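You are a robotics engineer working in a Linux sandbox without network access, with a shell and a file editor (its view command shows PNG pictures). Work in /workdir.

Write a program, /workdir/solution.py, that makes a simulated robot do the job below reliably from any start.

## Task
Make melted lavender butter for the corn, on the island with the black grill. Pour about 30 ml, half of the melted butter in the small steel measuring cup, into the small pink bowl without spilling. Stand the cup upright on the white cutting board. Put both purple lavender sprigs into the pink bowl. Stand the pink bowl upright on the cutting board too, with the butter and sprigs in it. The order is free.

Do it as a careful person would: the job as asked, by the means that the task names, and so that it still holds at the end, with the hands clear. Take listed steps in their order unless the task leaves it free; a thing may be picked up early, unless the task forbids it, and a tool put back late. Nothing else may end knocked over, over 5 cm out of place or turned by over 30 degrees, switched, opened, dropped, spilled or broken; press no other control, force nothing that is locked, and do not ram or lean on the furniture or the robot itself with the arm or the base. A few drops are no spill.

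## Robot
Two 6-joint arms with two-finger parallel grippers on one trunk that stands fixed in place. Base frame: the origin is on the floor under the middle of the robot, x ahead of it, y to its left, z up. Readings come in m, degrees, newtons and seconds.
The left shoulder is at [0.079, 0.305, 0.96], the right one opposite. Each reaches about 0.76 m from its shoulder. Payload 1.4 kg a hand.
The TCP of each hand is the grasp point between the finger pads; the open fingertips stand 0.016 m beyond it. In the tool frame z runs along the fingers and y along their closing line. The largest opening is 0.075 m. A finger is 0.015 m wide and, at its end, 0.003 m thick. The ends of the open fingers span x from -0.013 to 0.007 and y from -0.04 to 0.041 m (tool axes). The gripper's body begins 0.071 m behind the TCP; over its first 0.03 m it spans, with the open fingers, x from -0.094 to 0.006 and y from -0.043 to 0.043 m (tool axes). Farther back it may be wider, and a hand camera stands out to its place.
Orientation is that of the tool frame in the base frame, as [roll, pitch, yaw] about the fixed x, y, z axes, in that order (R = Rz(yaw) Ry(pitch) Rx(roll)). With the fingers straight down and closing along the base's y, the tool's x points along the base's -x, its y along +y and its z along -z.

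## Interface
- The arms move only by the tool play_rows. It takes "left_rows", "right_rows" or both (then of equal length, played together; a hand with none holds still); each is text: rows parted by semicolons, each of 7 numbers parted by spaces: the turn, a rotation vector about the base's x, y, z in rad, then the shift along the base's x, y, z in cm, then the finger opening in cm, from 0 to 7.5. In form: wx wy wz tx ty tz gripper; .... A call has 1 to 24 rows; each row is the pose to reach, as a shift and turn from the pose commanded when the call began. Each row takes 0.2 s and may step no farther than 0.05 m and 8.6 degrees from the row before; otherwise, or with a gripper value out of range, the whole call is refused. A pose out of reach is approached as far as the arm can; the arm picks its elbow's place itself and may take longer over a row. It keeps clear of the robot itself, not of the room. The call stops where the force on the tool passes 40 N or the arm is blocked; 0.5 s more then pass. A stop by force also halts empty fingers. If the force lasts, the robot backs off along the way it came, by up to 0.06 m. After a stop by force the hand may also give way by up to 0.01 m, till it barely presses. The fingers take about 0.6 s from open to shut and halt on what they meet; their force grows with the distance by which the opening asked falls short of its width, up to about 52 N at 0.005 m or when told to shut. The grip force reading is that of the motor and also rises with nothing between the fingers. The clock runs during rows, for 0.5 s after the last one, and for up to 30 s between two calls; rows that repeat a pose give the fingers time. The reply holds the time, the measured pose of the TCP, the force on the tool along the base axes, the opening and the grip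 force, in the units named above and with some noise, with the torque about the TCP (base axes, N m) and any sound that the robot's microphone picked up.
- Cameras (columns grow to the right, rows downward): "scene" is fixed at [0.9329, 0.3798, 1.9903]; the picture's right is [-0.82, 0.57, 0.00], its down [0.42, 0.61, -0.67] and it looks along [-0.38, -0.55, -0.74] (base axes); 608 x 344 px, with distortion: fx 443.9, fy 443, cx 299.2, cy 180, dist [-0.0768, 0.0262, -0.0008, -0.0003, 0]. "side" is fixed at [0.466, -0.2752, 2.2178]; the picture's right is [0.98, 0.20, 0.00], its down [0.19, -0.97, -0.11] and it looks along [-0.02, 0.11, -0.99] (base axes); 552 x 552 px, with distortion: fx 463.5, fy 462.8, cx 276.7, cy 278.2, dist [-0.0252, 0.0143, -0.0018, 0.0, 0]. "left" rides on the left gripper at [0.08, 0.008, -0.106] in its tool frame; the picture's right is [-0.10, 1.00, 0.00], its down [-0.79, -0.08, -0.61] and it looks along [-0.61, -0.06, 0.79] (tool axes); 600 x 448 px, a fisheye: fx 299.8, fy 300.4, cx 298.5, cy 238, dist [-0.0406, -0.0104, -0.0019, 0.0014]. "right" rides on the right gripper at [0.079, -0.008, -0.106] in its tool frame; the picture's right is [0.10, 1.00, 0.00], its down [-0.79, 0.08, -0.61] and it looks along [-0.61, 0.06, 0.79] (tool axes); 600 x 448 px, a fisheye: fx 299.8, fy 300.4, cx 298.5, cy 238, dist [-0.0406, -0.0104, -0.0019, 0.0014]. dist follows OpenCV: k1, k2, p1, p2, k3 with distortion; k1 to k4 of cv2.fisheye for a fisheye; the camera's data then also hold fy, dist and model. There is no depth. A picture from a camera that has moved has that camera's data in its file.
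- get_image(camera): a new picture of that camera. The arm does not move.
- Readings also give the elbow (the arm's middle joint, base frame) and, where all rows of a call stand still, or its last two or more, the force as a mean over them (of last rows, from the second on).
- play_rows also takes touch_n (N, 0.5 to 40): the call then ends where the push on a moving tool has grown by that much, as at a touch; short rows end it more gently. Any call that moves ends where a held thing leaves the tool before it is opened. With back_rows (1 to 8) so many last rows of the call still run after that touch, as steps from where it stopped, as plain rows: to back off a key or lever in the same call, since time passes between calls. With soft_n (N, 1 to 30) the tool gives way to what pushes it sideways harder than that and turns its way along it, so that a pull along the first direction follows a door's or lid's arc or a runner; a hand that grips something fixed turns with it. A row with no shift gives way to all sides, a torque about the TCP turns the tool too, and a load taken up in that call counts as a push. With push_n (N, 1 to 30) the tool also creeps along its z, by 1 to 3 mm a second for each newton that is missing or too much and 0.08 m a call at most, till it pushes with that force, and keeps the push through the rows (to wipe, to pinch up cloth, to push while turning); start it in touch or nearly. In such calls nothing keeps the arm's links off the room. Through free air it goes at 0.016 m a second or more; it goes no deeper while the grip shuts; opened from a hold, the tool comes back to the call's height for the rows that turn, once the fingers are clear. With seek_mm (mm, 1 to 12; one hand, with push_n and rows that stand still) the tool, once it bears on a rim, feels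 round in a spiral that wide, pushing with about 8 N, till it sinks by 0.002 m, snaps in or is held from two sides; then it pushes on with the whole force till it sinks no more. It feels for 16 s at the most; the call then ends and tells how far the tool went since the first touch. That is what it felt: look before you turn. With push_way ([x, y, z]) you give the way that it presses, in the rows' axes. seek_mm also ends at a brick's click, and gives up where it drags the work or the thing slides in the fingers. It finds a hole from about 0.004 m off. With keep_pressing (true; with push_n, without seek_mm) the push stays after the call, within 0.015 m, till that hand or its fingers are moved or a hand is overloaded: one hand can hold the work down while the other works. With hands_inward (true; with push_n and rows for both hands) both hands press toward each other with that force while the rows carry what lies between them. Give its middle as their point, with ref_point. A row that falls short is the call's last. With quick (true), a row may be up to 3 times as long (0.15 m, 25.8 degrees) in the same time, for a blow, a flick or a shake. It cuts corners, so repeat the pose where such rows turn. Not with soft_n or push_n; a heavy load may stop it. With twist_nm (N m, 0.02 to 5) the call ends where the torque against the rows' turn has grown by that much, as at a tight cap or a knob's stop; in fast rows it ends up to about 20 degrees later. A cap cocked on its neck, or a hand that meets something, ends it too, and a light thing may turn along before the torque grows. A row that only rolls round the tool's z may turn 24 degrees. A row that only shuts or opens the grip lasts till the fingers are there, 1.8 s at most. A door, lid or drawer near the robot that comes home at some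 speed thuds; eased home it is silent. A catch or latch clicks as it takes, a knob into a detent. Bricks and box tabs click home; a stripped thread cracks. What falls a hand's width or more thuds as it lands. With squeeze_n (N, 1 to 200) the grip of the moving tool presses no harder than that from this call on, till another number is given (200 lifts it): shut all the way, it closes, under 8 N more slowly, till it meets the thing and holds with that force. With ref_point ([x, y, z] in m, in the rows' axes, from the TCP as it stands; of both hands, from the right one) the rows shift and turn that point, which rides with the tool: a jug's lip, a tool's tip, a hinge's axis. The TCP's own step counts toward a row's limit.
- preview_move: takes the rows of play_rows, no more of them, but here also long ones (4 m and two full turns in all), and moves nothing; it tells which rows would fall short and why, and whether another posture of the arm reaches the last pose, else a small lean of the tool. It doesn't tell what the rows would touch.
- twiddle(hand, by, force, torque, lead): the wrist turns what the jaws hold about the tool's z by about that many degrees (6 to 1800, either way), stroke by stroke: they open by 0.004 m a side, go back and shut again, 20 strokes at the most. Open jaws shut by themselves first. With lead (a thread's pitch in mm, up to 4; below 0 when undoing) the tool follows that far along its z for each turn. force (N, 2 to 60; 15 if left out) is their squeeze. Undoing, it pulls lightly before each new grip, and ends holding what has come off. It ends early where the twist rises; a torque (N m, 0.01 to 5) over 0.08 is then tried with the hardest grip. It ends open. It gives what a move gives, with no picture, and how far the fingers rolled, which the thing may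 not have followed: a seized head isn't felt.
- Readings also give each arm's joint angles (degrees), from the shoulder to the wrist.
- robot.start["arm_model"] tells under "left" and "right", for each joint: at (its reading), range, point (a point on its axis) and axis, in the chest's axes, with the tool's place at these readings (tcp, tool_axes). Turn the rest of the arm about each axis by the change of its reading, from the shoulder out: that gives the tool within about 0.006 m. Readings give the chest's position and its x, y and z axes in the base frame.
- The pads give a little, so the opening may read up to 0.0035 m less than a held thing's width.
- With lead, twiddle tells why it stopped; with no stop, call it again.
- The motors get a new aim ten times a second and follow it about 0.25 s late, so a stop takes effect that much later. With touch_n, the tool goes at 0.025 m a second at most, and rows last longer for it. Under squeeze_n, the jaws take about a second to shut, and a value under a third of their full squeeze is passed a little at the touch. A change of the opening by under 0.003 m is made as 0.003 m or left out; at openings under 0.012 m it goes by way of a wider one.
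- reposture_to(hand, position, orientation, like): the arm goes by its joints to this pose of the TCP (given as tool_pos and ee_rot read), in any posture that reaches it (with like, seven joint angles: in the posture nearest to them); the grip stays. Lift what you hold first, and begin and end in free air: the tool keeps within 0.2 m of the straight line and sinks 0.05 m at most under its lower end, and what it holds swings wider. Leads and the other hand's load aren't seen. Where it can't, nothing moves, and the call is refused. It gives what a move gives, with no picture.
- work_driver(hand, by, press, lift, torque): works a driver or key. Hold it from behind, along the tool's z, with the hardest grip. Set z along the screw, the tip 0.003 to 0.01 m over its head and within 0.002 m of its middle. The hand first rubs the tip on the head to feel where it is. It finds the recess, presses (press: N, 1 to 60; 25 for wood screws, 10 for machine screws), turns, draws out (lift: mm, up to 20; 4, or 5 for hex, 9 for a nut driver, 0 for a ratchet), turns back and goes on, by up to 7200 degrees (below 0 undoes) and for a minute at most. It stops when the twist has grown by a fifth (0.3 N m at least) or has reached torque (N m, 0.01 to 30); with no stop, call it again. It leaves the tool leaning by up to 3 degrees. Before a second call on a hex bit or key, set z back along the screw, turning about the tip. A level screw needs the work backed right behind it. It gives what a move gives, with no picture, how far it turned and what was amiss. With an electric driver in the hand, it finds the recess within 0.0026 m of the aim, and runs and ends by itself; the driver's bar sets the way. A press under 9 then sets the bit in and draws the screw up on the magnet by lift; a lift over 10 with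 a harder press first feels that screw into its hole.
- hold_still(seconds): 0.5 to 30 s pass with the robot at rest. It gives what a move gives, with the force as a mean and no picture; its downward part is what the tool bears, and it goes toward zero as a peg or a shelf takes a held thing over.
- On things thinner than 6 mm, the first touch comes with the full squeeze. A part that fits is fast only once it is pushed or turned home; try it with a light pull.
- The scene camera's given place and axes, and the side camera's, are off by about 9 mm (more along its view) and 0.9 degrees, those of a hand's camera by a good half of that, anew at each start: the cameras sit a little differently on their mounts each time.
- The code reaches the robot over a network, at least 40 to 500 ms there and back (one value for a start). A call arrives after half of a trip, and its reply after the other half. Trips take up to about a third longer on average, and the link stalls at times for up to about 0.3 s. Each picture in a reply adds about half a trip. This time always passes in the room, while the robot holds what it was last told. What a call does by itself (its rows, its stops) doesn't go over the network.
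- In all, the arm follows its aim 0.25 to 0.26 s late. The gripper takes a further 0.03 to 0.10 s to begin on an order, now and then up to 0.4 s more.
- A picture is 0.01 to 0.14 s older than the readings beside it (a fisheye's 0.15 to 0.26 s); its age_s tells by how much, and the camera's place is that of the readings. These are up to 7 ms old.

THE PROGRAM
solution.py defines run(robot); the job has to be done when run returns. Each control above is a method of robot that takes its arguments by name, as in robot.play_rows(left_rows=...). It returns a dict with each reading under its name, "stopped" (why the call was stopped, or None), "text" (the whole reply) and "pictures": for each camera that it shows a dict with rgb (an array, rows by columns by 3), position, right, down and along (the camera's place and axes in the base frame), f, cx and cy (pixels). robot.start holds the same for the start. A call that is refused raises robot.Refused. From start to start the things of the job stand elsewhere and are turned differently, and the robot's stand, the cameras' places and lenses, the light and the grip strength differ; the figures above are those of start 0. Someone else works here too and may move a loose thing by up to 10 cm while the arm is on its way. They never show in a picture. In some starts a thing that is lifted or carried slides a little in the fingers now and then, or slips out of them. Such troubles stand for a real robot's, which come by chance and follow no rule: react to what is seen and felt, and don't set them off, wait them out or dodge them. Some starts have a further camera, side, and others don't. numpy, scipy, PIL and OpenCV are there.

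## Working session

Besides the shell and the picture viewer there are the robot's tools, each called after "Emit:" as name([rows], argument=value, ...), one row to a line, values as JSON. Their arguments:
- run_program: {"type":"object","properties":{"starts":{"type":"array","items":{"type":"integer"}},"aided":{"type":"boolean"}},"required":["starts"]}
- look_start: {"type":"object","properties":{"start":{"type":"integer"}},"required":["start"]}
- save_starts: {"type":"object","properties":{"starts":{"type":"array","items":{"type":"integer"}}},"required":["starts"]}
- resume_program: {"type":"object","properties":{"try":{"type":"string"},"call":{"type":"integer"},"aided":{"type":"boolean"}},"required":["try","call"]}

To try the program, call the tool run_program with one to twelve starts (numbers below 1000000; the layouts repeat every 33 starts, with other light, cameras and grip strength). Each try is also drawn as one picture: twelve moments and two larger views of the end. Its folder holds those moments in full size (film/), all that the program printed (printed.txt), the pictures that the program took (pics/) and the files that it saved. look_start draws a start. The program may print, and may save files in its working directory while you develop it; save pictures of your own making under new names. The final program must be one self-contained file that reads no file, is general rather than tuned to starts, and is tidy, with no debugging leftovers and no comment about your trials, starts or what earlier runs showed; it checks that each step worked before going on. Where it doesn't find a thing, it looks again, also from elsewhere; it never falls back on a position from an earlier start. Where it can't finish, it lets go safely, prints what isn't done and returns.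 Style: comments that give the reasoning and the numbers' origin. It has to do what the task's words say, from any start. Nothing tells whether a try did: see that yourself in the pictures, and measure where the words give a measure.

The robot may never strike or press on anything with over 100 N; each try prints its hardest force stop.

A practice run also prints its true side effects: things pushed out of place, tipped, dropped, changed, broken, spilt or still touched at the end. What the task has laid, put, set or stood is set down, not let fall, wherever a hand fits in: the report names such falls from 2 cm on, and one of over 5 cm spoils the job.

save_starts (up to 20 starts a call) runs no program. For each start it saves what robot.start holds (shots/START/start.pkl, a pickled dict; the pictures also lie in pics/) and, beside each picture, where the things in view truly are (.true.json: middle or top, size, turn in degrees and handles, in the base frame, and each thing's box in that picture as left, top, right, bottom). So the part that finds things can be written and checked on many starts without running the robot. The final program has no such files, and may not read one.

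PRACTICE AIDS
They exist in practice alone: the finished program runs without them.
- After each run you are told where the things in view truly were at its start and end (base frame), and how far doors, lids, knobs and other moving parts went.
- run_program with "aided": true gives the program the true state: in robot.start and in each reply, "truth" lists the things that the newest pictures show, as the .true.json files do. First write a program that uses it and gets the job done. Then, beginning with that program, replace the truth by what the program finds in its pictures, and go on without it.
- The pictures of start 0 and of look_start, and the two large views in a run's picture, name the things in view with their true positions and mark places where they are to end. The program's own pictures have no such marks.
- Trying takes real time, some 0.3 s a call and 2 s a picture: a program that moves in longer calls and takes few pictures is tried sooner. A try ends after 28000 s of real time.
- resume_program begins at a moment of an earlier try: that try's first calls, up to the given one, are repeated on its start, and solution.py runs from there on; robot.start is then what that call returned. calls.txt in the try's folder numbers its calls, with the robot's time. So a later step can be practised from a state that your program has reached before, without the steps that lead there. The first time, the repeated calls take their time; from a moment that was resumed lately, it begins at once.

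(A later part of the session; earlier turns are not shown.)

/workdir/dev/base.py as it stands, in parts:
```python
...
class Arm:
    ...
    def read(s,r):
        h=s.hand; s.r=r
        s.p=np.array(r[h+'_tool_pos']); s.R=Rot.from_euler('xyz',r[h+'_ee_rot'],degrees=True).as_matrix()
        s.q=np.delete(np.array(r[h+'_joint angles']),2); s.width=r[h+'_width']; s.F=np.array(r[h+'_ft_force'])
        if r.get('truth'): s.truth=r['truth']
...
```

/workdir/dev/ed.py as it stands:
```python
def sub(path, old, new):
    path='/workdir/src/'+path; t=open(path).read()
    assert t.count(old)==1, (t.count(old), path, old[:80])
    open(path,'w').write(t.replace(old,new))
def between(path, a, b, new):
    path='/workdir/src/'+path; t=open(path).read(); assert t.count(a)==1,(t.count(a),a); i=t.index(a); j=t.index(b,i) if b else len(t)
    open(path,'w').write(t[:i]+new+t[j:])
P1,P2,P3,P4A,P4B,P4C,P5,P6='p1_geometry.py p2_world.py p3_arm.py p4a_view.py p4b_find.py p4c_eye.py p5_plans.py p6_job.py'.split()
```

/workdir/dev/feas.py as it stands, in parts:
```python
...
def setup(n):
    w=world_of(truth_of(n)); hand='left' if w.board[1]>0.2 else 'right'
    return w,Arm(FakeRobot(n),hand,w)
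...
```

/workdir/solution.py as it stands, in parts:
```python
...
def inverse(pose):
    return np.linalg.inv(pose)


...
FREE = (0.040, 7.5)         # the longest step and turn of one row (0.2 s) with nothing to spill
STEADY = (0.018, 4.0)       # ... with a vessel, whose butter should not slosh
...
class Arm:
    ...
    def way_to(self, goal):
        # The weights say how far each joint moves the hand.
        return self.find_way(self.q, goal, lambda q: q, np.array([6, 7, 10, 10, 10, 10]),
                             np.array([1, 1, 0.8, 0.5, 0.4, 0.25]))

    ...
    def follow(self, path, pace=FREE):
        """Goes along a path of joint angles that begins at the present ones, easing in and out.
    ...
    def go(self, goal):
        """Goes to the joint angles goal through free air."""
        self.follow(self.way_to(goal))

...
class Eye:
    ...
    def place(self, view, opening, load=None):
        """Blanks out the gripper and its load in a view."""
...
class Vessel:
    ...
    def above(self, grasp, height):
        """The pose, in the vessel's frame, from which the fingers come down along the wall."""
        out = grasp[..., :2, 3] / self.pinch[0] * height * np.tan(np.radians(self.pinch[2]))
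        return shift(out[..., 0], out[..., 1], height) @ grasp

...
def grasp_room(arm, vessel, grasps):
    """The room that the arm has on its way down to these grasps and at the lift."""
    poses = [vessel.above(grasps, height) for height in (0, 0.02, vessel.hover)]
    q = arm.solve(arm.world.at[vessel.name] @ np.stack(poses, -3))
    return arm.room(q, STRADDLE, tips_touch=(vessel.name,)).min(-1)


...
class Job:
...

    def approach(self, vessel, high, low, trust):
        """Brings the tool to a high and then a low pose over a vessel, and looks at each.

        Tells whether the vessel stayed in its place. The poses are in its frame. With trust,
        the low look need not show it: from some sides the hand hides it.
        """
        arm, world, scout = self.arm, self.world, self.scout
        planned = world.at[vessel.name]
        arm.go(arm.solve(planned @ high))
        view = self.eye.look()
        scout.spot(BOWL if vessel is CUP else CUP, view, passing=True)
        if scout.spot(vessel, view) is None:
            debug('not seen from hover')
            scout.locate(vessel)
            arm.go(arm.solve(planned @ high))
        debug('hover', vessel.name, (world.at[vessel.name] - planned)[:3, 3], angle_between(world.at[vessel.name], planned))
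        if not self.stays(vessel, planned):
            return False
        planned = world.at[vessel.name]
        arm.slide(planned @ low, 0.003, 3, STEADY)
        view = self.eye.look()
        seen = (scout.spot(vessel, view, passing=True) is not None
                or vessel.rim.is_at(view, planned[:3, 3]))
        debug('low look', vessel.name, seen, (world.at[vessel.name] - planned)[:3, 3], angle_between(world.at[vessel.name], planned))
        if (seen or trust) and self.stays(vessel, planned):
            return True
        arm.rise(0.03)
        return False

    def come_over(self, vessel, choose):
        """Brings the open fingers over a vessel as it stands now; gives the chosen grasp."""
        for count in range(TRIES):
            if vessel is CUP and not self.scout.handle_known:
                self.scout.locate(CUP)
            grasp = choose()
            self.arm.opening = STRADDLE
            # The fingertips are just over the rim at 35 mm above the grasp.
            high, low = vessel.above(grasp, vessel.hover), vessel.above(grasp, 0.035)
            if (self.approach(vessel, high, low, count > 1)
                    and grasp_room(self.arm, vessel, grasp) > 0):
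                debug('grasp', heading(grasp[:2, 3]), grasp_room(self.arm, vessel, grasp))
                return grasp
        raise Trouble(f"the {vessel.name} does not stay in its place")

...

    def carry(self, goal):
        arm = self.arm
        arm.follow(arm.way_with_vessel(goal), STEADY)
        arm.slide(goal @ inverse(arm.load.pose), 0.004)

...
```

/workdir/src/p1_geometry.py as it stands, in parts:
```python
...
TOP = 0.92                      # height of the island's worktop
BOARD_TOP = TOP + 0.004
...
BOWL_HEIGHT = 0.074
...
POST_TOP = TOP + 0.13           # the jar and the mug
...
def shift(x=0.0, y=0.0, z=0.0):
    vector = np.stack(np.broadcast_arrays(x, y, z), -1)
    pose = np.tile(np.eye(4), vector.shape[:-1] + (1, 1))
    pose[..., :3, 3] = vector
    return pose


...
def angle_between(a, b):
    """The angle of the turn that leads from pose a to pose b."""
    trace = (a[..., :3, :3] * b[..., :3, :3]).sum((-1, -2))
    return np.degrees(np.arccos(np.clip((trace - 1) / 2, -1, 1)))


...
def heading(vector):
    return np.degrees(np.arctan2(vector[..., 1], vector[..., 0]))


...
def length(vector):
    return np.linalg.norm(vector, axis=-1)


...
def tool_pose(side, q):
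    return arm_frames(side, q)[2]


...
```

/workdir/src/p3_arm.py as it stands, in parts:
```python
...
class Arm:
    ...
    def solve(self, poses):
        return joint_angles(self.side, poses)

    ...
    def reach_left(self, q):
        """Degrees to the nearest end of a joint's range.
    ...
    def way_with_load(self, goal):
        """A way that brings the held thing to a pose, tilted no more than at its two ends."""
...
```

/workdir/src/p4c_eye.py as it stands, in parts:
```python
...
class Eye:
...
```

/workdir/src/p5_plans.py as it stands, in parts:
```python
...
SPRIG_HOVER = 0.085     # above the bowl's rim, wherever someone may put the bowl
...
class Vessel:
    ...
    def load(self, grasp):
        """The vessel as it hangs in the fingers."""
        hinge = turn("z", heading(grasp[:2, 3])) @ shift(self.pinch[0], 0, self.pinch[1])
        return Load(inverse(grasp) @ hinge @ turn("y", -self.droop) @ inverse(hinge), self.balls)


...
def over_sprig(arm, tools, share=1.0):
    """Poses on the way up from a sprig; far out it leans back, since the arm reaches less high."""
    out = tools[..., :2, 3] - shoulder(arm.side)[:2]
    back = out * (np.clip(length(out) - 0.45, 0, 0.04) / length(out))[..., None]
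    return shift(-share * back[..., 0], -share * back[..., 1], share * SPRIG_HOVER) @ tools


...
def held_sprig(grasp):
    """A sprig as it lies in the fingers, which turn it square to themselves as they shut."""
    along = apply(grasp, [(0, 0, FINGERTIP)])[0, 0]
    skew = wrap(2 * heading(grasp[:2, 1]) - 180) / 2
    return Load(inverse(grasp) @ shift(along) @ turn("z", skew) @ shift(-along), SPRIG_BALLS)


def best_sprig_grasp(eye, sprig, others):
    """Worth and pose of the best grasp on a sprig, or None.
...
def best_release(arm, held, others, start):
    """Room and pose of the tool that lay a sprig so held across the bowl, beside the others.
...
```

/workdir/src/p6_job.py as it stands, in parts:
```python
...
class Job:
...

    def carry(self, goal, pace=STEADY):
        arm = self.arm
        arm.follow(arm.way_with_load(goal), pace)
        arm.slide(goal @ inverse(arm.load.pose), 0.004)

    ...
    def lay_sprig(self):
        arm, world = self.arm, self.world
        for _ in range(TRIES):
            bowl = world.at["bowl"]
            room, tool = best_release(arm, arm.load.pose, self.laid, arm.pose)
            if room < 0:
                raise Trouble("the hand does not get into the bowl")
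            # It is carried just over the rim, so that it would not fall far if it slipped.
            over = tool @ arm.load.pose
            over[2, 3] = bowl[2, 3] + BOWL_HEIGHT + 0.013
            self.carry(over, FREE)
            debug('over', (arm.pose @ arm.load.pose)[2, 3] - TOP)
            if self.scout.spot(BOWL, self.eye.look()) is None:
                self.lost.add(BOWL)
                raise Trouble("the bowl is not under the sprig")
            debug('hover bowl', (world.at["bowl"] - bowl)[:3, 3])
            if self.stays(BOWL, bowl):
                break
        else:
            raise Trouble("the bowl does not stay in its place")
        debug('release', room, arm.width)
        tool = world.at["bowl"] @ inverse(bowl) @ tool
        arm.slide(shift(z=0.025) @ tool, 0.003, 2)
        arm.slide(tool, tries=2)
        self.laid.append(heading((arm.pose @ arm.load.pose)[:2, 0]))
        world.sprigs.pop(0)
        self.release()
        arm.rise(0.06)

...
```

```bash
cd /workdir/dev; cat feas.py; (python3 t_feas.py 0 > /tmp/f0.txt 2>&1 &) ; python3 t_feas.py 1 > /tmp/f1.txt 2>&1; sleep 8; cat /tmp/f0.txt /tmp/f1.txt | sort -n | cut -c1-62
```

```text
from lib import *
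class FakeRobot:
    Refused=KeyError
    def __init__(s,n): s.start=pickle.load(open(f'{ROOT}/shots/{n}/start.pkl','rb'))
def setup(n):
    w=world_of(truth_of(n)); hand='left' if w.board[1]>0.2 else 'right'
    return w,Arm(FakeRobot(n),hand,w)
if __name__=='__main__':
  for n in range(33):
    t0=time.time(); w,arm=setup(n); cup=w.cup
    around,pitch,facing=grid(np.arange(-180,180,15),[10,20,30,40,50],[0,180])
    G=wall_grasps(0.037,CUP_HEIGHT-0.006,0,around,pitch,facing); T=cup@G
    q=arm.solve(np.stack([T,hover_over(T,cup,0)],1))
    room=arm.room(q,STRADDLE,tips_touch=('cup',)).min(1)
    ks=np.where(room>0.008)[0]; w.cup=None; res=[]
    for k in ks:
        held=inverse(G[k]); sp,tw,r=best_pours(arm,held,w.bowl)
        if not len(r) or r[0]<0.008: continue
        pl,r2,ins=best_places(arm,held,CUP_BALLS,0.039)
        if not len(r2): continue
        res.append((min(room[k],r[0],r2[0]),k,sp[0],tw[0],room[k],r[0],r2[0],ins[0]))
    res.sort(reverse=True)
    f=heading(cup[:2,3]-shoulder(arm.side)[:2])
    if res:
        m,k,sp,tw,a,b,c,ins=res[0]
        print(n,len(ks),sum(r[0]>0.01 for r in res),f'handle rel {wrap(heading(cup[:2,0])-f):.0f} pinch rel {wrap(around[k]+heading(cup[:2,0])-f):.0f} pitch {pitch[k]} spout-pinch {wrap(sp-around[k]):.0f} towards {tw}',np.round([a,b,c,ins],3),f'{time.time()-t0:.1f}s')
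    else: print(n,len(ks),'NONE')
0 grasp 0.012 pour 0.022 room 0.030 place 0.010 spots 3 rim [0
1 grasp 0.012 pour 0.010 room 0.032 place 0.013 spots 5 rim [0
2 grasp 0.009 pour 0.017 room 0.024 place 0.013 spots 2 rim [0
3 grasp 0.012 pour 0.022 room 0.040 place 0.010 spots 2 rim [0
4 grasp 0.009 pour 0.022 room 0.037 place 0.006 spots 1 rim [0
5 grasp 0.012 pour 0.017 room 0.033 place 0.010 spots 2 rim [0
6 grasp 0.009 pour 0.017 room 0.024 place 0.013 spots 2 rim [0
7 grasp 0.009 pour 0.012 room 0.015 place 0.013 spots 8 rim [0
8 grasp 0.012 pour 0.022 room 0.030 place 0.010 spots 3 rim [0
9 grasp 0.004 pour 0.017 room 0.035 place -0.007 spots 1 rim [
10 grasp 0.009 pour 0.017 room 0.020 place 0.015 spots 2 rim [
11 grasp 0.012 pour 0.022 room 0.028 place 0.015 spots 5 rim [
12 grasp 0.009 pour 0.022 room 0.037 place 0.014 spots 1 rim [
13 grasp 0.012 pour 0.022 room 0.049 place 0.014 spots 2 rim [
14 grasp 0.012 pour 0.022 room 0.031 place 0.014 spots 5 rim [
15 grasp 0.009 pour 0.022 room 0.037 place 0.008 spots 1 rim [
16 grasp 0.009 pour 0.022 room 0.034 place 0.004 spots 2 rim [
17 grasp 0.012 pour 0.022 room 0.040 place 0.010 spots 2 rim [
18 grasp 0.009 pour 0.017 room 0.020 place 0.015 spots 2 rim [
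19 grasp 0.009 pour 0.022 room 0.029 place 0.020 spots 4 rim [
20 grasp 0.009 pour 0.017 room 0.024 place 0.013 spots 2 rim [
21 grasp 0.009 pour 0.011 room 0.019 place 0.022 spots 5 rim [
22 grasp 0.009 pour 0.022 room 0.034 place 0.008 spots 2 rim [
23 grasp 0.012 pour 0.012 room 0.033 place 0.010 spots 1 rim [
24 grasp 0.012 pour 0.017 room 0.029 place 0.009 spots 3 rim [
25 grasp 0.009 pour 0.022 room 0.034 place 0.016 spots 3 rim [
26 grasp 0.009 pour 0.019 room 0.022 place -0.000 spots 1 rim 
27 grasp 0.009 pour 0.019 room 0.022 place -0.000 spots 1 rim 
28 grasp 0.012 pour 0.022 room 0.040 place 0.008 spots 2 rim [
29 grasp 0.009 pour 0.022 room 0.031 place 0.014 spots 1 rim [
30 grasp 0.009 pour 0.022 room 0.034 place 0.008 spots 2 rim [
31 grasp 0.011 pour 0.022 room 0.024 place 0.015 spots 5 rim [
32 grasp 0.009 pour 0.022 room 0.026 place 0.019 spots 1 rim [
```

```bash
cd /workdir/dev; cat > t_sprigway.py <<'E'
from feas import *
import lib,sys,warnings
warnings.simplefilter('ignore')
lib.debug=lambda *a:None
for n in range(int(sys.argv[1]),33,2):
    t0=time.time(); w,arm=setup(n); w.posts=[np.r_[w.board[:2]+[-0.191,-0.207],0.04,POST_TOP],np.r_[w.board[:2]+[-0.09,-0.358],0.065,POST_TOP]]
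    w.at['cup']=shift(w.board[0]-0.06,w.board[1]-0.05,BOARD_TOP)
    eye=Eye(arm.robot,arm); out=[]; laid=[]
    for s in w.sprigs[:2]:
        arm.load=None
        p=best_sprig_grasp(eye,s,[])
        if p is None: out.append('rake'); continue
        g=p[1]; arm.load=held_sprig(g); arm.opening=0
        q=arm.solve(shift(z=SPRIG_HOVER)@s@g)
        if not arm.reach_left(q)>1: q=arm.solve(over_sprig(arm,s@g))
        arm.read_q=q
        room,tool=best_release(arm,arm.load.pose,laid,arm.pose); over=tool@arm.load.pose; over[2,3]=w.at['bowl'][2,3]+BOWL_HEIGHT+0.013; laid.append(heading(over[:2,0]))
        try:
            path=arm.way_with_load(over); P=(tool_pose(arm.side,path)@arm.load.pose)[:,:3,3]; inb=length(P[:,:2]-w.at['bowl'][:2,3])<0.07
            out.append(f'room {room:.3f} turn {angle_between(arm.pose,tool):.0f} n {len(path)} hmax {P[:,2].max()-TOP:.3f} inbowl {P[inb,2].max()-TOP:.3f} gap {arm.room(path,load=arm.load).min():.3f}')
        except Trouble as e: out.append(f'FAIL room {room:.3f} turn {angle_between(arm.pose,tool):.0f}')
    print(n,' | '.join(out),flush=True)
E
(python3 t_sprigway.py 0 > /tmp/f0.txt 2>&1 &) ; python3 t_sprigway.py 1 > /tmp/f1.txt 2>&1; sleep 5; cat /tmp/f0.txt /tmp/f1.txt | sort -n
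```

```text
0 room 0.018 turn 19 n 120 hmax 0.098 inbowl 0.098 gap 0.015 | room 0.016 turn 26 n 120 hmax 0.107 inbowl 0.105 gap 0.011
1 room 0.018 turn 23 n 120 hmax 0.116 inbowl 0.116 gap 0.015 | room 0.018 turn 62 n 120 hmax 0.101 inbowl 0.099 gap 0.011
2 rake | room 0.018 turn 31 n 120 hmax 0.122 inbowl 0.122 gap 0.016
3 room 0.018 turn 3 n 120 hmax 0.096 inbowl 0.096 gap 0.016 | room 0.018 turn 81 n 120 hmax 0.106 inbowl 0.106 gap 0.015
4 room 0.018 turn 12 n 120 hmax 0.096 inbowl 0.096 gap 0.016 | room 0.018 turn 88 n 120 hmax 0.101 inbowl 0.099 gap 0.016
5 room 0.017 turn 58 n 120 hmax 0.106 inbowl 0.097 gap 0.015 | room 0.018 turn 13 n 120 hmax 0.109 inbowl 0.107 gap 0.011
6 rake | room 0.018 turn 46 n 120 hmax 0.122 inbowl 0.122 gap 0.016
7 room 0.007 turn 56 n 120 hmax 0.102 inbowl 0.095 gap 0.016 | room 0.018 turn 61 n 120 hmax 0.145 inbowl 0.140 gap 0.017
8 room 0.018 turn 1 n 120 hmax 0.096 inbowl 0.096 gap 0.016 | room 0.018 turn 45 n 120 hmax 0.099 inbowl 0.099 gap 0.015
9 room 0.018 turn 18 n 120 hmax 0.096 inbowl 0.096 gap 0.016 | room 0.018 turn 65 n 120 hmax 0.132 inbowl 0.132 gap 0.020
10 room 0.007 turn 47 n 120 hmax 0.106 inbowl 0.098 gap 0.016 | room 0.016 turn 116 n 120 hmax 0.102 inbowl 0.102 gap 0.012
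11 room 0.018 turn 28 n 120 hmax 0.098 inbowl 0.098 gap 0.017 | room 0.018 turn 14 n 120 hmax 0.110 inbowl 0.110 gap 0.015
12 room 0.018 turn 13 n 120 hmax 0.097 inbowl 0.097 gap 0.015 | room 0.018 turn 9 n 120 hmax 0.099 inbowl 0.099 gap 0.015
13 room 0.018 turn 16 n 120 hmax 0.101 inbowl 0.095 gap 0.015 | FAIL room 0.015 turn 119
14 room 0.018 turn 45 n 120 hmax 0.097 inbowl 0.097 gap 0.016 | room 0.018 turn 59 n 120 hmax 0.101 inbowl 0.099 gap 0.015
15 room 0.018 turn 2 n 120 hmax 0.096 inbowl 0.096 gap 0.016 | room 0.018 turn 15 n 120 hmax 0.108 inbowl 0.108 gap 0.011
16 room 0.018 turn 25 n 120 hmax 0.101 inbowl 0.101 gap 0.016 | rake
17 room 0.018 turn 2 n 120 hmax 0.098 inbowl 0.098 gap 0.015 | room 0.018 turn 45 n 120 hmax 0.106 inbowl 0.103 gap 0.017
18 FAIL room 0.009 turn 153 | rake
19 room 0.018 turn 7 n 120 hmax 0.096 inbowl 0.096 gap 0.016 | room 0.018 turn 131 n 120 hmax 0.103 inbowl 0.103 gap 0.016
20 room 0.014 turn 23 n 120 hmax 0.104 inbowl 0.104 gap 0.015 | room 0.018 turn 51 n 120 hmax 0.101 inbowl 0.098 gap 0.014
21 room 0.017 turn 27 n 120 hmax 0.099 inbowl 0.099 gap 0.016 | room 0.018 turn 58 n 120 hmax 0.098 inbowl 0.098 gap 0.015
22 room 0.018 turn 2 n 120 hmax 0.101 inbowl 0.101 gap 0.015 | room 0.018 turn 64 n 120 hmax 0.101 inbowl 0.101 gap 0.016
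23 room 0.018 turn 20 n 120 hmax 0.097 inbowl 0.097 gap 0.016 | room 0.018 turn 111 n 120 hmax 0.105 inbowl 0.103 gap 0.015
24 room 0.018 turn 4 n 120 hmax 0.096 inbowl 0.096 gap 0.015 | room 0.018 turn 87 n 120 hmax 0.101 inbowl 0.101 gap 0.015
25 room 0.018 turn 4 n 120 hmax 0.096 inbowl 0.096 gap 0.016 | room 0.018 turn 70 n 120 hmax 0.099 inbowl 0.099 gap 0.015
26 rake | room 0.018 turn 29 n 120 hmax 0.108 inbowl 0.108 gap 0.015
27 rake | room 0.018 turn 18 n 120 hmax 0.108 inbowl 0.108 gap 0.015
28 room 0.018 turn 38 n 120 hmax 0.098 inbowl 0.098 gap 0.015 | room 0.018 turn 30 n 120 hmax 0.108 inbowl 0.108 gap 0.011
29 room 0.018 turn 1 n 120 hmax 0.096 inbowl 0.096 gap 0.016 | room 0.018 turn 15 n 120 hmax 0.108 inbowl 0.108 gap 0.011
30 room 0.018 turn 0 n 120 hmax 0.096 inbowl 0.096 gap 0.016 | room 0.018 turn 34 n 120 hmax 0.096 inbowl 0.096 gap 0.015
31 room 0.018 turn 43 n 120 hmax 0.098 inbowl 0.098 gap 0.017 | room 0.018 turn 26 n 120 hmax 0.097 inbowl 0.097 gap 0.015
32 room 0.018 turn 4 n 120 hmax 0.096 inbowl 0.096 gap 0.016 | room 0.018 turn 49 n 120 hmax 0.116 inbowl 0.116 gap 0.013
```

```bash
cd /workdir; cat > /tmp/e3.py <<'E'
import sys; sys.path.insert(0,'/workdir/dev')
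from ed import *
sub(P6,'''    def carry(self, goal, pace=STEADY):
        arm = self.arm
        arm.follow(arm.way_with_load(goal), pace)
''','''    def carry(self, goal):
        arm = self.arm
        arm.follow(arm.way_with_load(goal), STEADY)
''')
sub(P6,'''            self.carry(over, FREE)
''','''            try:
                way = arm.way_with_load(over)
            except Trouble:
                # A big turn may only be possible joint by joint.
                way = arm.way_to(arm.solve(over @ inverse(arm.load.pose)))
            arm.follow(way)
''')
sub(P6,'''    def approach(self, vessel, high, low, trust):
        """Brings the tool to a high and then a low pose over a vessel, and looks at each.

        Tells whether the vessel stayed in its place. The poses are in its frame. With trust,
        the low look need not show it: from some sides the hand hides it.
        """
        arm, world, scout = self.arm, self.world, self.scout
        planned = world.at[vessel.name]
        arm.go(arm.solve(planned @ high))
''','''    def approach(self, vessel, grasp, trust):
        """Brings the tool to a high and then a low pose over a grasp, and looks at each.

        Tells whether the vessel stayed in its place. With trust, the low look need not show it:
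        the other vessel may hide it.
        """
        arm, world, scout = self.arm, self.world, self.scout
        # The fingertips are just over the rim at 35 mm above the grasp.
        high, low = vessel.above(grasp, vessel.hover), vessel.above(grasp, 0.035)
        planned = world.at[vessel.name]
        arm.go(arm.solve(planned @ high))
''')
sub(P6,'''            # The fingertips are just over the rim at 35 mm above the grasp.
            high, low = vessel.above(grasp, vessel.hover), vessel.above(grasp, 0.035)
            if (self.approach(vessel, high, low, count > 1)
                    and grasp_room(self.arm, vessel, grasp) > 0):
''','''            if self.approach(vessel, grasp, count > 1) and grasp_room(self.arm, vessel, grasp) > 0:
''')
E
python3 /tmp/e3.py; python3 dev/build.py; python3 -c "import ast;ast.parse(open('solution.py').read())"
```

```text
(no output)
```

Emit:
run_program(starts=[252,253,254,255,256,257,258,259,260,261,262,263])

```text
start 252: the program ran to its end; ended at 812 s after 394 calls; force stops 0; side effects: lavender sprig on the floor; picture: runs/034_start252/film.png
truly, at the start (base frame, m): measuring cup middle [0.464, -0.463, 0.946], turned -163.0 degrees; small bowl middle [0.487, -0.149, 0.957], turned -177.0 degrees; cutting board top [0.716, -0.402, 0.924], turned 90.0 degrees; lavender sprig middle [0.331, -0.136, 0.924], turned -20.0 degrees; pink bowl top [0.487, -0.149, 0.927], turned -177.0 degrees; lavender sprig middle [0.394, -0.206, 0.924], turned 94.0 degrees; teaspoon middle [0.325, -0.333, 0.928], turned -83.0 degrees; electric grill cord middle [0.449, 0.534, 0.93]; corn cob middle [0.428, 0.098, 1.077], turned -90.0 degrees; jar cap middle [0.525, -0.609, 1.032], turned 117.0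 degrees; lavender jar middle [0.525, -0.609, 0.976], turned 117.0 degrees; dish towel middle [0.449, -0.704, 0.938], its own corners [[0.524, -0.667, 0.934], [0.523, -0.738, 0.927], [0.542, -0.737, 0.939], [0.554, -0.69, 0.926]], 20% lying open; corn cob middle [0.504, 0.126, 1.076], turned 90.0 degrees; chicken thigh middle [0.603, 0.218, 1.066]; grill plate middle [0.542, 0.128, 1.048], turned 90.0 degrees; electric grill plug middle [0.4, 0.733, 1.015], turned 0.0 degrees
truly, at the end (base frame, m): measuring cup middle [0.632, -0.473, 0.95], turned -167.0 degrees; small bowl middle [0.652, -0.285, 0.961], turned 132.0 degrees; cutting board top [0.716, -0.402, 0.924], turned 90.0 degrees; lavender sprig middle [0.243, -0.127, 0.004], turned 126.0 degrees; pink bowl top [0.652, -0.285, 0.931], turned 132.0 degrees; lavender sprig middle [0.661, -0.296, 0.966], turned 99.0 degrees; cutting board middle [0.716, -0.402, 0.922], turned 89.0 degrees; chicken thigh middle [0.652, 0.041, 1.065]; chicken drumstick middle [0.579, 0.046, 1.066]; jar cap middle [0.525, -0.609, 1.032], turned 117.0 degrees; teaspoon middle [0.325, -0.333, 0.928], turned -83.0 degrees; lavender jar middle [0.525, -0.609, 0.976], turned 117.0 degrees; electric grill plug middle [0.4, 0.733, 1.015], turned 0.0 degrees; electric grill cord middle [0.449, 0.534, 0.93]; corn cob middle [0.504, 0.126, 1.076], turned 90.0 degrees; grill plate middle [0.542, 0.128, 1.048], turned 90.0 degrees
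Could not put the sprigs into the bowl yet: no loose sprig was found.
Could not put the sprigs into the bowl yet: no loose sprig was found.

start 253: the program ran to its end; ended at 352 s after 197 calls; force stops 0; side effects: none; picture: runs/034_start253/film.png
truly, at the start (base frame, m): measuring cup middle [0.461, -0.446, 0.946], turned 134.0 degrees; small bowl middle [0.484, -0.242, 0.957], turned 90.0 degrees; cutting board top [0.716, -0.452, 0.924], turned 90.0 degrees; lavender sprig middle [0.345, -0.171, 0.924], turned -163.0 degrees; pink bowl top [0.484, -0.242, 0.927], turned 90.0 degrees; lavender sprig middle [0.344, -0.257, 0.924], turned -153.0 degrees; teaspoon middle [0.325, -0.383, 0.928], turned -83.0 degrees; electric grill cord middle [0.449, 0.484, 0.93]; corn cob middle [0.428, 0.048, 1.077], turned -90.0 degrees; corn cob middle [0.504, 0.076, 1.076], turned 90.0 degrees; grill plate middle [0.542, 0.078, 1.048], turned 90.0 degrees; chicken thigh middle [0.603, 0.168, 1.066]; electric grill middle [0.542, 0.078, 0.98], turned 90.0 degrees; jar cap middle [0.525, -0.659, 1.032], turned 117.0 degrees; lavender jar middle [0.525, -0.659, 0.976], turned 117.0 degrees; dish towel middle [0.449, -0.754, 0.938], its own corners [[0.524, -0.717, 0.934], [0.523, -0.788, 0.927], [0.542, -0.787, 0.939], [0.554, -0.74, 0.926]], 20% lying open
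truly, at the end (base frame, m): measuring cup middle [0.628, -0.48, 0.95], turned 119.0 degrees; small bowl middle [0.671, -0.299, 0.961], turned 57.0 degrees; cutting board top [0.716, -0.452, 0.924], turned 90.0 degrees; lavender sprig middle [0.667, -0.31, 0.971], turned 72.0 degrees; pink bowl top [0.671, -0.299, 0.931], turned 57.0 degrees; lavender sprig middle [0.678, -0.309, 0.965], turned 168.0 degrees; electric grill cord middle [0.449, 0.484, 0.93]; cutting board middle [0.716, -0.452, 0.922], turned 89.0 degrees; chicken thigh middle [0.652, -0.009, 1.065]; chicken drumstick middle [0.579, -0.004, 1.066]; corn cob middle [0.428, 0.048, 1.077], turned -90.0 degrees; corn cob middle [0.504, 0.076, 1.076], turned 90.0 degrees; grill plate middle [0.542, 0.078, 1.048], turned 90.0 degrees; chicken thigh middle [0.603, 0.168, 1.066]; electric grill middle [0.542, 0.078, 0.98], turned 90.0 degrees; teaspoon middle [0.325, -0.383, 0.928], turned -83.0 degrees

start 254: the program ran to its end; ended at 394 s after 200 calls; force stops 0; side effects: none; picture: runs/034_start254/film.png
truly, at the start (base frame, m): measuring cup middle [0.437, -0.209, 0.946], turned -71.0 degrees; small bowl middle [0.484, 0.008, 0.957], turned 90.0 degrees; cutting board top [0.716, -0.202, 0.924], turned 90.0 degrees; lavender sprig middle [0.387, 0.104, 0.924], turned -178.0 degrees; pink bowl top [0.484, 0.008, 0.927], turned 90.0 degrees; lavender sprig middle [0.334, 0.023, 0.924], turned -170.0 degrees; dish towel middle [0.449, -0.504, 0.938], its own corners [[0.524, -0.467, 0.934], [0.523, -0.538, 0.927], [0.542, -0.537, 0.939], [0.554, -0.49, 0.926]], 20% lying open; corn cob middle [0.428, 0.298, 1.077], turned -90.0 degrees; jar cap middle [0.525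, -0.409, 1.032], turned 117.0 degrees; lavender jar middle [0.525, -0.409, 0.976], turned 117.0 degrees; corn cob middle [0.504, 0.326, 1.076], turned 90.0 degrees; grill plate middle [0.542, 0.328, 1.048], turned 90.0 degrees; electric grill middle [0.542, 0.328, 0.98], turned 90.0 degrees; electric grill cord middle [0.449, 0.734, 0.93]; chicken thigh middle [0.603, 0.418, 1.066]; teaspoon middle [0.325, -0.133, 0.928], turned -83.0 degrees
truly, at the end (base frame, m): measuring cup middle [0.635, -0.332, 0.95], turned -165.0 degrees; small bowl middle [0.649, -0.167, 0.961], turned 58.0 degrees; cutting board top [0.716, -0.202, 0.924], turned 90.0 degrees; lavender sprig middle [0.658, -0.18, 0.965], turned 168.0 degrees; pink bowl top [0.649, -0.167, 0.931], turned 58.0 degrees; lavender sprig middle [0.653, -0.161, 0.965], turned 145.0 degrees; cutting board middle [0.716, -0.202, 0.922], turned 89.0 degrees; jar cap middle [0.525, -0.409, 1.032], turned 117.0 degrees; lavender jar middle [0.525, -0.409, 0.976], turned 117.0 degrees; teaspoon middle [0.325, -0.133, 0.928], turned -83.0 degrees; chicken drumstick middle [0.579, 0.246, 1.066]; chicken thigh middle [0.652, 0.241, 1.065]; dish towel middle [0.449, -0.504, 0.938], its own corners [[0.524, -0.467, 0.934], [0.523, -0.538, 0.927], [0.542, -0.537, 0.939], [0.554, -0.49, 0.926]], 20% lying open; large mug middle [0.626, -0.56, 0.982], turned -54.0 degrees; corn cob middle [0.428, 0.298, 1.077], turned -90.0 degrees

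start 255: the program ran to its end; ended at 358 s after 201 calls; force stops 0; side effects: none; picture: runs/034_start255/film.png
truly, at the start (base frame, m): measuring cup middle [0.504, -0.39, 0.946], turned -75.0 degrees; small bowl middle [0.484, -0.192, 0.957], turned 90.0 degrees; cutting board top [0.716, -0.402, 0.924], turned 90.0 degrees; lavender sprig middle [0.339, -0.113, 0.924], turned 4.0 degrees; pink bowl top [0.484, -0.192, 0.927], turned 90.0 degrees; lavender sprig middle [0.336, -0.157, 0.924], turned 3.0 degrees; teaspoon middle [0.325, -0.333, 0.928], turned -83.0 degrees; electric grill cord middle [0.449, 0.534, 0.93]; corn cob middle [0.428, 0.098, 1.077], turned -90.0 degrees; jar cap middle [0.525, -0.609, 1.032], turned 117.0 degrees; lavender jar middle [0.525, -0.609, 0.976], turned 117.0 degrees; dish towel middle [0.449, -0.704, 0.938], its own corners [[0.524, -0.667, 0.934], [0.523, -0.738, 0.927], [0.542, -0.737, 0.939], [0.554, -0.69, 0.926]], 20% lying open; corn cob middle [0.504, 0.126, 1.076], turned 90.0 degrees; chicken thigh middle [0.603, 0.218, 1.066]; grill plate middle [0.542, 0.128, 1.048], turned 90.0 degrees; electric grill plug middle [0.4, 0.733, 1.015], turned 0.0 degrees
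truly, at the end (base frame, m): measuring cup middle [0.679, -0.529, 0.95], turned -61.0 degrees; small bowl middle [0.669, -0.283, 0.961], turned 106.0 degrees; cutting board top [0.716, -0.402, 0.924], turned 90.0 degrees; lavender sprig middle [0.656, -0.29, 0.968], turned 74.0 degrees; pink bowl top [0.669, -0.283, 0.931], turned 106.0 degrees; lavender sprig middle [0.67, -0.287, 0.964], turned 24.0 degrees; electric grill cord middle [0.449, 0.534, 0.93]; cutting board middle [0.716, -0.402, 0.922], turned 89.0 degrees; corn cob middle [0.428, 0.098, 1.077], turned -90.0 degrees; chicken thigh middle [0.652, 0.041, 1.065]; chicken drumstick middle [0.579, 0.046, 1.066]; corn cob middle [0.504, 0.126, 1.076], turned 90.0 degrees; chicken thigh middle [0.603, 0.218, 1.066]; grill plate middle [0.542, 0.128, 1.048], turned 90.0 degrees; electric grill plug middle [0.4, 0.733, 1.015], turned 0.0 degrees; electric grill middle [0.542, 0.128, 0.98], turned 90.0 degrees

start 256: the program ran to its end; ended at 365 s after 204 calls; force stops 0; side effects: none; picture: runs/034_start256/film.png
truly, at the start (base frame, m): measuring cup middle [0.434, -0.393, 0.946], turned 92.0 degrees; small bowl middle [0.484, -0.192, 0.957], turned 90.0 degrees; cutting board top [0.716, -0.402, 0.924], turned 90.0 degrees; lavender sprig middle [0.329, -0.102, 0.924], turned 11.0 degrees; pink bowl top [0.484, -0.192, 0.927], turned 90.0 degrees; lavender sprig middle [0.334, -0.195, 0.924], turned 9.0 degrees; teaspoon middle [0.325, -0.333, 0.928], turned -83.0 degrees; electric grill cord middle [0.449, 0.534, 0.93]; corn cob middle [0.428, 0.098, 1.077], turned -90.0 degrees; jar cap middle [0.525, -0.609, 1.032], turned 117.0 degrees; lavender jar middle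 [0.525, -0.609, 0.976], turned 117.0 degrees; corn cob middle [0.504, 0.126, 1.076], turned 90.0 degrees; dish towel middle [0.449, -0.704, 0.938], its own corners [[0.524, -0.667, 0.934], [0.523, -0.738, 0.927], [0.542, -0.737, 0.939], [0.554, -0.69, 0.926]], 20% lying open; chicken thigh middle [0.603, 0.218, 1.066]; grill plate middle [0.542, 0.128, 1.048], turned 90.0 degrees; electric grill middle [0.542, 0.128, 0.98], turned 90.0 degrees
truly, at the end (base frame, m): measuring cup middle [0.609, -0.44, 0.95], turned 149.0 degrees; small bowl middle [0.672, -0.278, 0.961], turned -4.0 degrees; cutting board top [0.716, -0.402, 0.924], turned 90.0 degrees; lavender sprig middle [0.673, -0.26, 0.969], turned -44.0 degrees; pink bowl top [0.672, -0.278, 0.931], turned -4.0 degrees; lavender sprig middle [0.672, -0.278, 0.963], turned -81.0 degrees; electric grill cord middle [0.449, 0.534, 0.93]; cutting board middle [0.716, -0.402, 0.922], turned 89.0 degrees; chicken drumstick middle [0.579, 0.046, 1.066]; chicken thigh middle [0.652, 0.041, 1.065]; corn cob middle [0.428, 0.098, 1.077], turned -90.0 degrees; corn cob middle [0.504, 0.126, 1.076], turned 90.0 degrees; teaspoon middle [0.325, -0.333, 0.928], turned -83.0 degrees; chicken thigh middle [0.603, 0.218, 1.066]; grill plate middle [0.542, 0.128, 1.048], turned 90.0 degrees; electric grill middle [0.542, 0.128, 0.98], turned 90.0 degrees

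start 257: the program ran to its end; ended at 438 s after 220 calls; force stops 0; side effects: none; picture: runs/034_start257/film.png
truly, at the start (base frame, m): measuring cup middle [0.492, -0.152, 0.946], turned -57.0 degrees; small bowl middle [0.534, 0.058, 0.957], turned 90.0 degrees; cutting board top [0.766, -0.152, 0.924], turned 90.0 degrees; lavender sprig middle [0.453, 0.165, 0.924], turned 179.0 degrees; pink bowl top [0.534, 0.058, 0.927], turned 90.0 degrees; lavender sprig middle [0.39, 0.076, 0.924], turned -7.0 degrees; corn cob middle [0.478, 0.348, 1.077], turned -90.0 degrees; corn cob middle [0.554, 0.376, 1.076], turned 90.0 degrees; dish towel middle [0.499, -0.454, 0.938], its own corners [[0.574, -0.417, 0.934], [0.573, -0.488, 0.927], [0.592, -0.487, 0.939], [0.604, -0.44, 0.926]], 20% lying open; grill plate middle [0.592, 0.378, 1.048], turned 90.0 degrees; electric grill middle [0.592, 0.378, 0.98], turned 90.0 degrees; chicken drumstick middle [0.629, 0.296, 1.066]; jar cap middle [0.575, -0.359, 1.032], turned 117.0 degrees; lavender jar middle [0.575, -0.359, 0.976], turned 117.0 degrees; teaspoon middle [0.375, -0.083, 0.928], turned -83.0 degrees; chicken thigh middle [0.653, 0.468, 1.066]
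truly, at the end (base frame, m): measuring cup middle [0.74, -0.302, 0.95], turned -6.0 degrees; small bowl middle [0.695, -0.144, 0.961], turned 75.0 degrees; cutting board top [0.766, -0.152, 0.924], turned 90.0 degrees; lavender sprig middle [0.699, -0.132, 0.967], turned -167.0 degrees; pink bowl top [0.695, -0.144, 0.931], turned 75.0 degrees; lavender sprig middle [0.703, -0.144, 0.966], turned -19.0 degrees; cutting board middle [0.766, -0.152, 0.922], turned 89.0 degrees; jar cap middle [0.575, -0.359, 1.032], turned 117.0 degrees; lavender jar middle [0.575, -0.359, 0.976], turned 117.0 degrees; teaspoon middle [0.375, -0.083, 0.928], turned -83.0 degrees; dish towel middle [0.499, -0.454, 0.938], its own corners [[0.574, -0.417, 0.934], [0.573, -0.488, 0.927], [0.592, -0.487, 0.939], [0.604, -0.44, 0.926]], 20% lying open; large mug middle [0.676, -0.51, 0.982], turned -54.0 degrees; chicken drumstick middle [0.629, 0.296, 1.066]; chicken thigh middle [0.702, 0.291, 1.065]; rubber spatula middle [1.071, -0.2, 0.924], turned -180.0 degrees; corn cob middle [0.478, 0.348, 1.077], turned -90.0 degrees

start 258: the program ran to its end; ended at 477 s after 218 calls; force stops 0; side effects: none; picture: runs/034_start258/film.png
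truly, at the start (base frame, m): measuring cup middle [0.521, -0.139, 0.946], turned -32.0 degrees; small bowl middle [0.534, 0.058, 0.957], turned 90.0 degrees; cutting board top [0.766, -0.152, 0.924], turned 90.0 degrees; lavender sprig middle [0.443, 0.171, 0.924], turned 0.0 degrees; pink bowl top [0.534, 0.058, 0.927], turned 90.0 degrees; lavender sprig middle [0.397, 0.088, 0.924], turned 40.0 degrees; corn cob middle [0.478, 0.348, 1.077], turned -90.0 degrees; corn cob middle [0.554, 0.376, 1.076], turned 90.0 degrees; dish towel middle [0.499, -0.454, 0.938], its own corners [[0.574, -0.417, 0.934], [0.573, -0.488, 0.927], [0.592, -0.487, 0.939], [0.604, -0.44, 0.926]], 20% lying open; grill plate middle [0.592, 0.378, 1.048], turned 90.0 degrees; electric grill middle [0.592, 0.378, 0.98], turned 90.0 degrees; chicken drumstick middle [0.629, 0.296, 1.066]; jar cap middle [0.575, -0.359, 1.032], turned 117.0 degrees; lavender jar middle [0.575, -0.359, 0.976], turned 117.0 degrees; teaspoon middle [0.375, -0.083, 0.928], turned -83.0 degrees; chicken thigh middle [0.653, 0.468, 1.066]
truly, at the end (base frame, m): measuring cup middle [0.708, -0.312, 0.95], turned -87.0 degrees; small bowl middle [0.695, -0.143, 0.961], turned 74.0 degrees; cutting board top [0.766, -0.152, 0.924], turned 90.0 degrees; lavender sprig middle [0.685, -0.152, 0.965], turned -5.0 degrees; pink bowl top [0.695, -0.143, 0.931], turned 74.0 degrees; lavender sprig middle [0.703, -0.141, 0.964], turned 21.0 degrees; cutting board middle [0.766, -0.152, 0.922], turned 89.0 degrees; jar cap middle [0.575, -0.359, 1.032], turned 117.0 degrees; lavender jar middle [0.575, -0.359, 0.976], turned 117.0 degrees; teaspoon middle [0.375, -0.083, 0.928], turned -83.0 degrees; chicken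 drumstick middle [0.629, 0.296, 1.066]; chicken thigh middle [0.702, 0.291, 1.065]; dish towel middle [0.499, -0.454, 0.938], its own corners [[0.574, -0.417, 0.934], [0.573, -0.488, 0.927], [0.592, -0.487, 0.939], [0.604, -0.44, 0.926]], 20% lying open; large mug middle [0.676, -0.51, 0.982], turned -54.0 degrees

start 259: the program ran to its end; ended at 380 s after 201 calls; force stops 0; side effects: none; picture: runs/034_start259/film.png
truly, at the start (base frame, m): measuring cup middle [0.442, -0.53, 0.946], turned -99.0 degrees; small bowl middle [0.484, -0.242, 0.957], turned 90.0 degrees; cutting board top [0.716, -0.452, 0.924], turned 90.0 degrees; lavender sprig middle [0.326, -0.182, 0.924], turned -172.0 degrees; pink bowl top [0.484, -0.242, 0.927], turned 90.0 degrees; lavender sprig middle [0.363, -0.21, 0.924], turned -180.0 degrees; teaspoon middle [0.325, -0.383, 0.928], turned -83.0 degrees; electric grill cord middle [0.449, 0.484, 0.93]; corn cob middle [0.428, 0.048, 1.077], turned -90.0 degrees; corn cob middle [0.504, 0.076, 1.076], turned 90.0 degrees; grill plate middle [0.542, 0.078, 1.048], turned 90.0 degrees; chicken thigh middle [0.603, 0.168, 1.066]; electric grill middle [0.542, 0.078, 0.98], turned 90.0 degrees; jar cap middle [0.525, -0.659, 1.032], turned 117.0 degrees; lavender jar middle [0.525, -0.659, 0.976], turned 117.0 degrees; tongs middle [0.647, 0.385, 0.935], turned -170.0 degrees
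truly, at the end (base frame, m): measuring cup middle [0.65, -0.489, 0.95], turned -63.0 degrees; small bowl middle [0.66, -0.298, 0.961], turned 64.0 degrees; cutting board top [0.716, -0.452, 0.924], turned 90.0 degrees; lavender sprig middle [0.666, -0.298, 0.964], turned -167.0 degrees; pink bowl top [0.66, -0.298, 0.931], turned 64.0 degrees; lavender sprig middle [0.665, -0.303, 0.971], turned 121.0 degrees; chicken drumstick middle [0.579, -0.004, 1.066]; chicken thigh middle [0.652, -0.009, 1.065]; electric grill cord middle [0.449, 0.484, 0.93]; corn cob middle [0.428, 0.048, 1.077], turned -90.0 degrees; cutting board middle [0.716, -0.452, 0.922], turned 89.0 degrees; corn cob middle [0.504, 0.076, 1.076], turned 90.0 degrees; grill plate middle [0.542, 0.078, 1.048], turned 90.0 degrees; chicken thigh middle [0.603, 0.168, 1.066]; electric grill middle [0.542, 0.078, 0.98], turned 90.0 degrees; chicken drumstick middle [0.659, 0.102, 1.066]

start 260: the program ran to its end; ended at 337 s after 201 calls; force stops 0; side effects: none; picture: runs/034_start260/film.png
truly, at the start (base frame, m): measuring cup middle [0.496, -0.538, 0.946], turned -77.0 degrees; small bowl middle [0.484, -0.292, 0.957], turned 90.0 degrees; cutting board top [0.716, -0.502, 0.924], turned 90.0 degrees; lavender sprig middle [0.345, -0.222, 0.924], turned 14.0 degrees; pink bowl top [0.484, -0.292, 0.927], turned 90.0 degrees; lavender sprig middle [0.363, -0.26, 0.924], turned -180.0 degrees; teaspoon middle [0.325, -0.433, 0.928], turned -83.0 degrees; electric grill cord middle [0.449, 0.434, 0.93]; corn cob middle [0.428, -0.002, 1.077], turned -90.0 degrees; electric grill plug middle [0.4, 0.633, 1.015], turned 0.0 degrees; corn cob middle [0.504,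 0.026, 1.076], turned 90.0 degrees; chicken thigh middle [0.603, 0.118, 1.066]; grill plate middle [0.542, 0.028, 1.048], turned 90.0 degrees; tongs middle [0.647, 0.335, 0.935], turned -170.0 degrees; electric grill middle [0.542, 0.028, 0.98], turned 90.0 degrees; jar cap middle [0.525, -0.709, 1.032], turned 117.0 degrees
truly, at the end (base frame, m): measuring cup middle [0.667, -0.6, 0.95], turned -57.0 degrees; small bowl middle [0.656, -0.32, 0.961], turned 91.0 degrees; cutting board top [0.716, -0.502, 0.924], turned 90.0 degrees; lavender sprig middle [0.654, -0.317, 0.964], turned 17.0 degrees; pink bowl top [0.656, -0.32, 0.931], turned 91.0 degrees; lavender sprig middle [0.668, -0.322, 0.963], turned -164.0 degrees; cutting board middle [0.716, -0.502, 0.922], turned 89.0 degrees; electric grill cord middle [0.449, 0.434, 0.93]; jar cap middle [0.525, -0.709, 1.032], turned 117.0 degrees; corn cob middle [0.428, -0.002, 1.077], turned -90.0 degrees; lavender jar middle [0.525, -0.709, 0.976], turned 117.0 degrees; teaspoon middle [0.325, -0.433, 0.928], turned -83.0 degrees; electric grill plug middle [0.4, 0.633, 1.015], turned 0.0 degrees; corn cob middle [0.504, 0.026, 1.076], turned 90.0 degrees; chicken thigh middle [0.603, 0.118, 1.066]; grill plate middle [0.542, 0.028, 1.048], turned 90.0 degrees

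start 261: the program ran to its end; ended at 368 s after 202 calls; force stops 0; side effects: none; picture: runs/034_start261/film.png
truly, at the start (base frame, m): measuring cup middle [0.45, -0.481, 0.946], turned 64.0 degrees; small bowl middle [0.484, -0.242, 0.957], turned 90.0 degrees; cutting board top [0.716, -0.452, 0.924], turned 90.0 degrees; lavender sprig middle [0.327, -0.155, 0.924], turned -180.0 degrees; pink bowl top [0.484, -0.242, 0.927], turned 90.0 degrees; lavender sprig middle [0.332, -0.228, 0.924], turned 138.0 degrees; teaspoon middle [0.325, -0.383, 0.928], turned -83.0 degrees; electric grill cord middle [0.449, 0.484, 0.93]; corn cob middle [0.428, 0.048, 1.077], turned -90.0 degrees; corn cob middle [0.504, 0.076, 1.076], turned 90.0 degrees; grill plate middle [0.542, 0.078, 1.048], turned 90.0 degrees; chicken thigh middle [0.603, 0.168, 1.066]; electric grill middle [0.542, 0.078, 0.98], turned 90.0 degrees; jar cap middle [0.525, -0.659, 1.032], turned 117.0 degrees; lavender jar middle [0.525, -0.659, 0.976], turned 117.0 degrees; tongs middle [0.647, 0.385, 0.935], turned -170.0 degrees
truly, at the end (base frame, m): measuring cup middle [0.673, -0.479, 0.95], turned 2.0 degrees; small bowl middle [0.659, -0.27, 0.961], turned 52.0 degrees; cutting board top [0.716, -0.452, 0.924], turned 90.0 degrees; lavender sprig middle [0.66, -0.272, 0.965], turned 146.0 degrees; pink bowl top [0.659, -0.27, 0.931], turned 52.0 degrees; lavender sprig middle [0.661, -0.276, 0.974], turned 75.0 degrees; chicken drumstick middle [0.579, -0.004, 1.066]; electric grill cord middle [0.449, 0.484, 0.93]; chicken thigh middle [0.652, -0.009, 1.065]; corn cob middle [0.428, 0.048, 1.077], turned -90.0 degrees; corn cob middle [0.504, 0.076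, 1.076], turned 90.0 degrees; cutting board middle [0.716, -0.452, 0.922], turned 89.0 degrees; grill plate middle [0.542, 0.078, 1.048], turned 90.0 degrees; chicken thigh middle [0.603, 0.168, 1.066]; electric grill middle [0.542, 0.078, 0.98], turned 90.0 degrees; teaspoon middle [0.325, -0.383, 0.928], turned -83.0 degrees

start 262: the program ran to its end; ended at 375 s after 205 calls; force stops 0; side effects: none; picture: runs/034_start262/film.png
truly, at the start (base frame, m): measuring cup middle [0.468, -0.285, 0.946], turned -118.0 degrees; small bowl middle [0.483, -0.054, 0.957], turned 4.0 degrees; cutting board top [0.716, -0.302, 0.924], turned 90.0 degrees; lavender sprig middle [0.31, -0.042, 0.924], turned -62.0 degrees; pink bowl top [0.483, -0.054, 0.927], turned 4.0 degrees; lavender sprig middle [0.373, -0.179, 0.924], turned 89.0 degrees; dish towel middle [0.449, -0.604, 0.938], its own corners [[0.524, -0.567, 0.934], [0.523, -0.638, 0.927], [0.542, -0.637, 0.939], [0.554, -0.59, 0.926]], 20% lying open; electric grill cord middle [0.449, 0.634, 0.93]; teaspoon middle [0.325, -0.233, 0.928], turned -83.0 degrees; jar cap middle [0.525, -0.509, 1.032], turned 117.0 degrees; lavender jar middle [0.525, -0.509, 0.976], turned 117.0 degrees; corn cob middle [0.428, 0.198, 1.077], turned -90.0 degrees; corn cob middle [0.504, 0.226, 1.076], turned 90.0 degrees; electric grill plug middle [0.4, 0.833, 1.015], turned 0.0 degrees; grill plate middle [0.542, 0.228, 1.048], turned 90.0 degrees; chicken thigh middle [0.603, 0.318, 1.066]
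truly, at the end (base frame, m): measuring cup middle [0.649, -0.434, 0.95], turned -100.0 degrees; small bowl middle [0.654, -0.271, 0.961], turned -61.0 degrees; cutting board top [0.716, -0.302, 0.924], turned 90.0 degrees; lavender sprig middle [0.656, -0.273, 0.964], turned -127.0 degrees; pink bowl top [0.654, -0.271, 0.931], turned -61.0 degrees; lavender sprig middle [0.657, -0.285, 0.964], turned 55.0 degrees; cutting board middle [0.716, -0.302, 0.922], turned 89.0 degrees; electric grill cord middle [0.449, 0.634, 0.93]; jar cap middle [0.525, -0.509, 1.032], turned 117.0 degrees; corn cob middle [0.428, 0.198, 1.077], turned -90.0 degrees; lavender jar middle [0.525, -0.509, 0.976], turned 117.0 degrees; teaspoon middle [0.325, -0.233, 0.928], turned -83.0 degrees; chicken drumstick middle [0.579, 0.146, 1.066]; chicken thigh middle [0.652, 0.141, 1.065]; corn cob middle [0.504, 0.226, 1.076], turned 90.0 degrees; electric grill plug middle [0.4, 0.833, 1.015], turned 0.0 degrees

start 263: the program ran to its end; ended at 414 s after 212 calls; force stops 0; side effects: none; picture: runs/034_start263/film.png
truly, at the start (base frame, m): measuring cup middle [0.453, 0.426, 0.946], turned -58.0 degrees; small bowl middle [0.484, 0.608, 0.957], turned 90.0 degrees; cutting board top [0.716, 0.398, 0.924], turned 90.0 degrees; lavender sprig middle [0.327, 0.698, 0.924], turned -169.0 degrees; pink bowl top [0.484, 0.608, 0.927], turned 90.0 degrees; lavender sprig middle [0.34, 0.617, 0.924], turned -44.0 degrees; teaspoon middle [0.325, 0.467, 0.928], turned -83.0 degrees; jar cap middle [0.525, 0.191, 1.032], turned 117.0 degrees; dish towel middle [0.449, 0.096, 0.938], its own corners [[0.524, 0.133, 0.934], [0.523, 0.062, 0.927], [0.542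, 0.063, 0.939], [0.554, 0.11, 0.926]], 20% lying open; lavender jar middle [0.525, 0.191, 0.976], turned 117.0 degrees; large mug middle [0.626, 0.04, 0.982], turned -54.0 degrees
truly, at the end (base frame, m): measuring cup middle [0.684, 0.248, 0.95], turned -49.0 degrees; small bowl middle [0.662, 0.433, 0.961], turned 57.0 degrees; cutting board top [0.716, 0.398, 0.924], turned 90.0 degrees; lavender sprig middle [0.671, 0.426, 0.97], turned 146.0 degrees; pink bowl top [0.662, 0.433, 0.931], turned 57.0 degrees; lavender sprig middle [0.673, 0.437, 0.965], turned -115.0 degrees; cutting board middle [0.716, 0.398, 0.922], turned 89.0 degrees; jar cap middle [0.525, 0.191, 1.032], turned 117.0 degrees; lavender jar middle [0.525, 0.191, 0.976], turned 117.0 degrees; large mug middle [0.626, 0.04, 0.982], turned -54.0 degrees; teaspoon middle [0.325, 0.467, 0.928], turned -83.0 degrees; rubber spatula middle [1.021, 0.35, 0.924], turned -180.0 degrees; dish towel middle [0.449, 0.096, 0.938], its own corners [[0.524, 0.133, 0.934], [0.523, 0.062, 0.927], [0.542, 0.063, 0.939], [0.554, 0.11, 0.926]], 20% lying open; chicken thigh middle [0.652, 0.841, 1.065]; left island drawer middle [0.936, 0.29, 0.776], slid to 0.0 (shut 0.0, open 0.37); chicken drumstick middle [0.579, 0.846, 1.066]
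truly, parts that move: left island drawer slides from 0 (shut) to 370 (open) mm: 0 at the start, 0 to 0 on the way, 0 at the end
```

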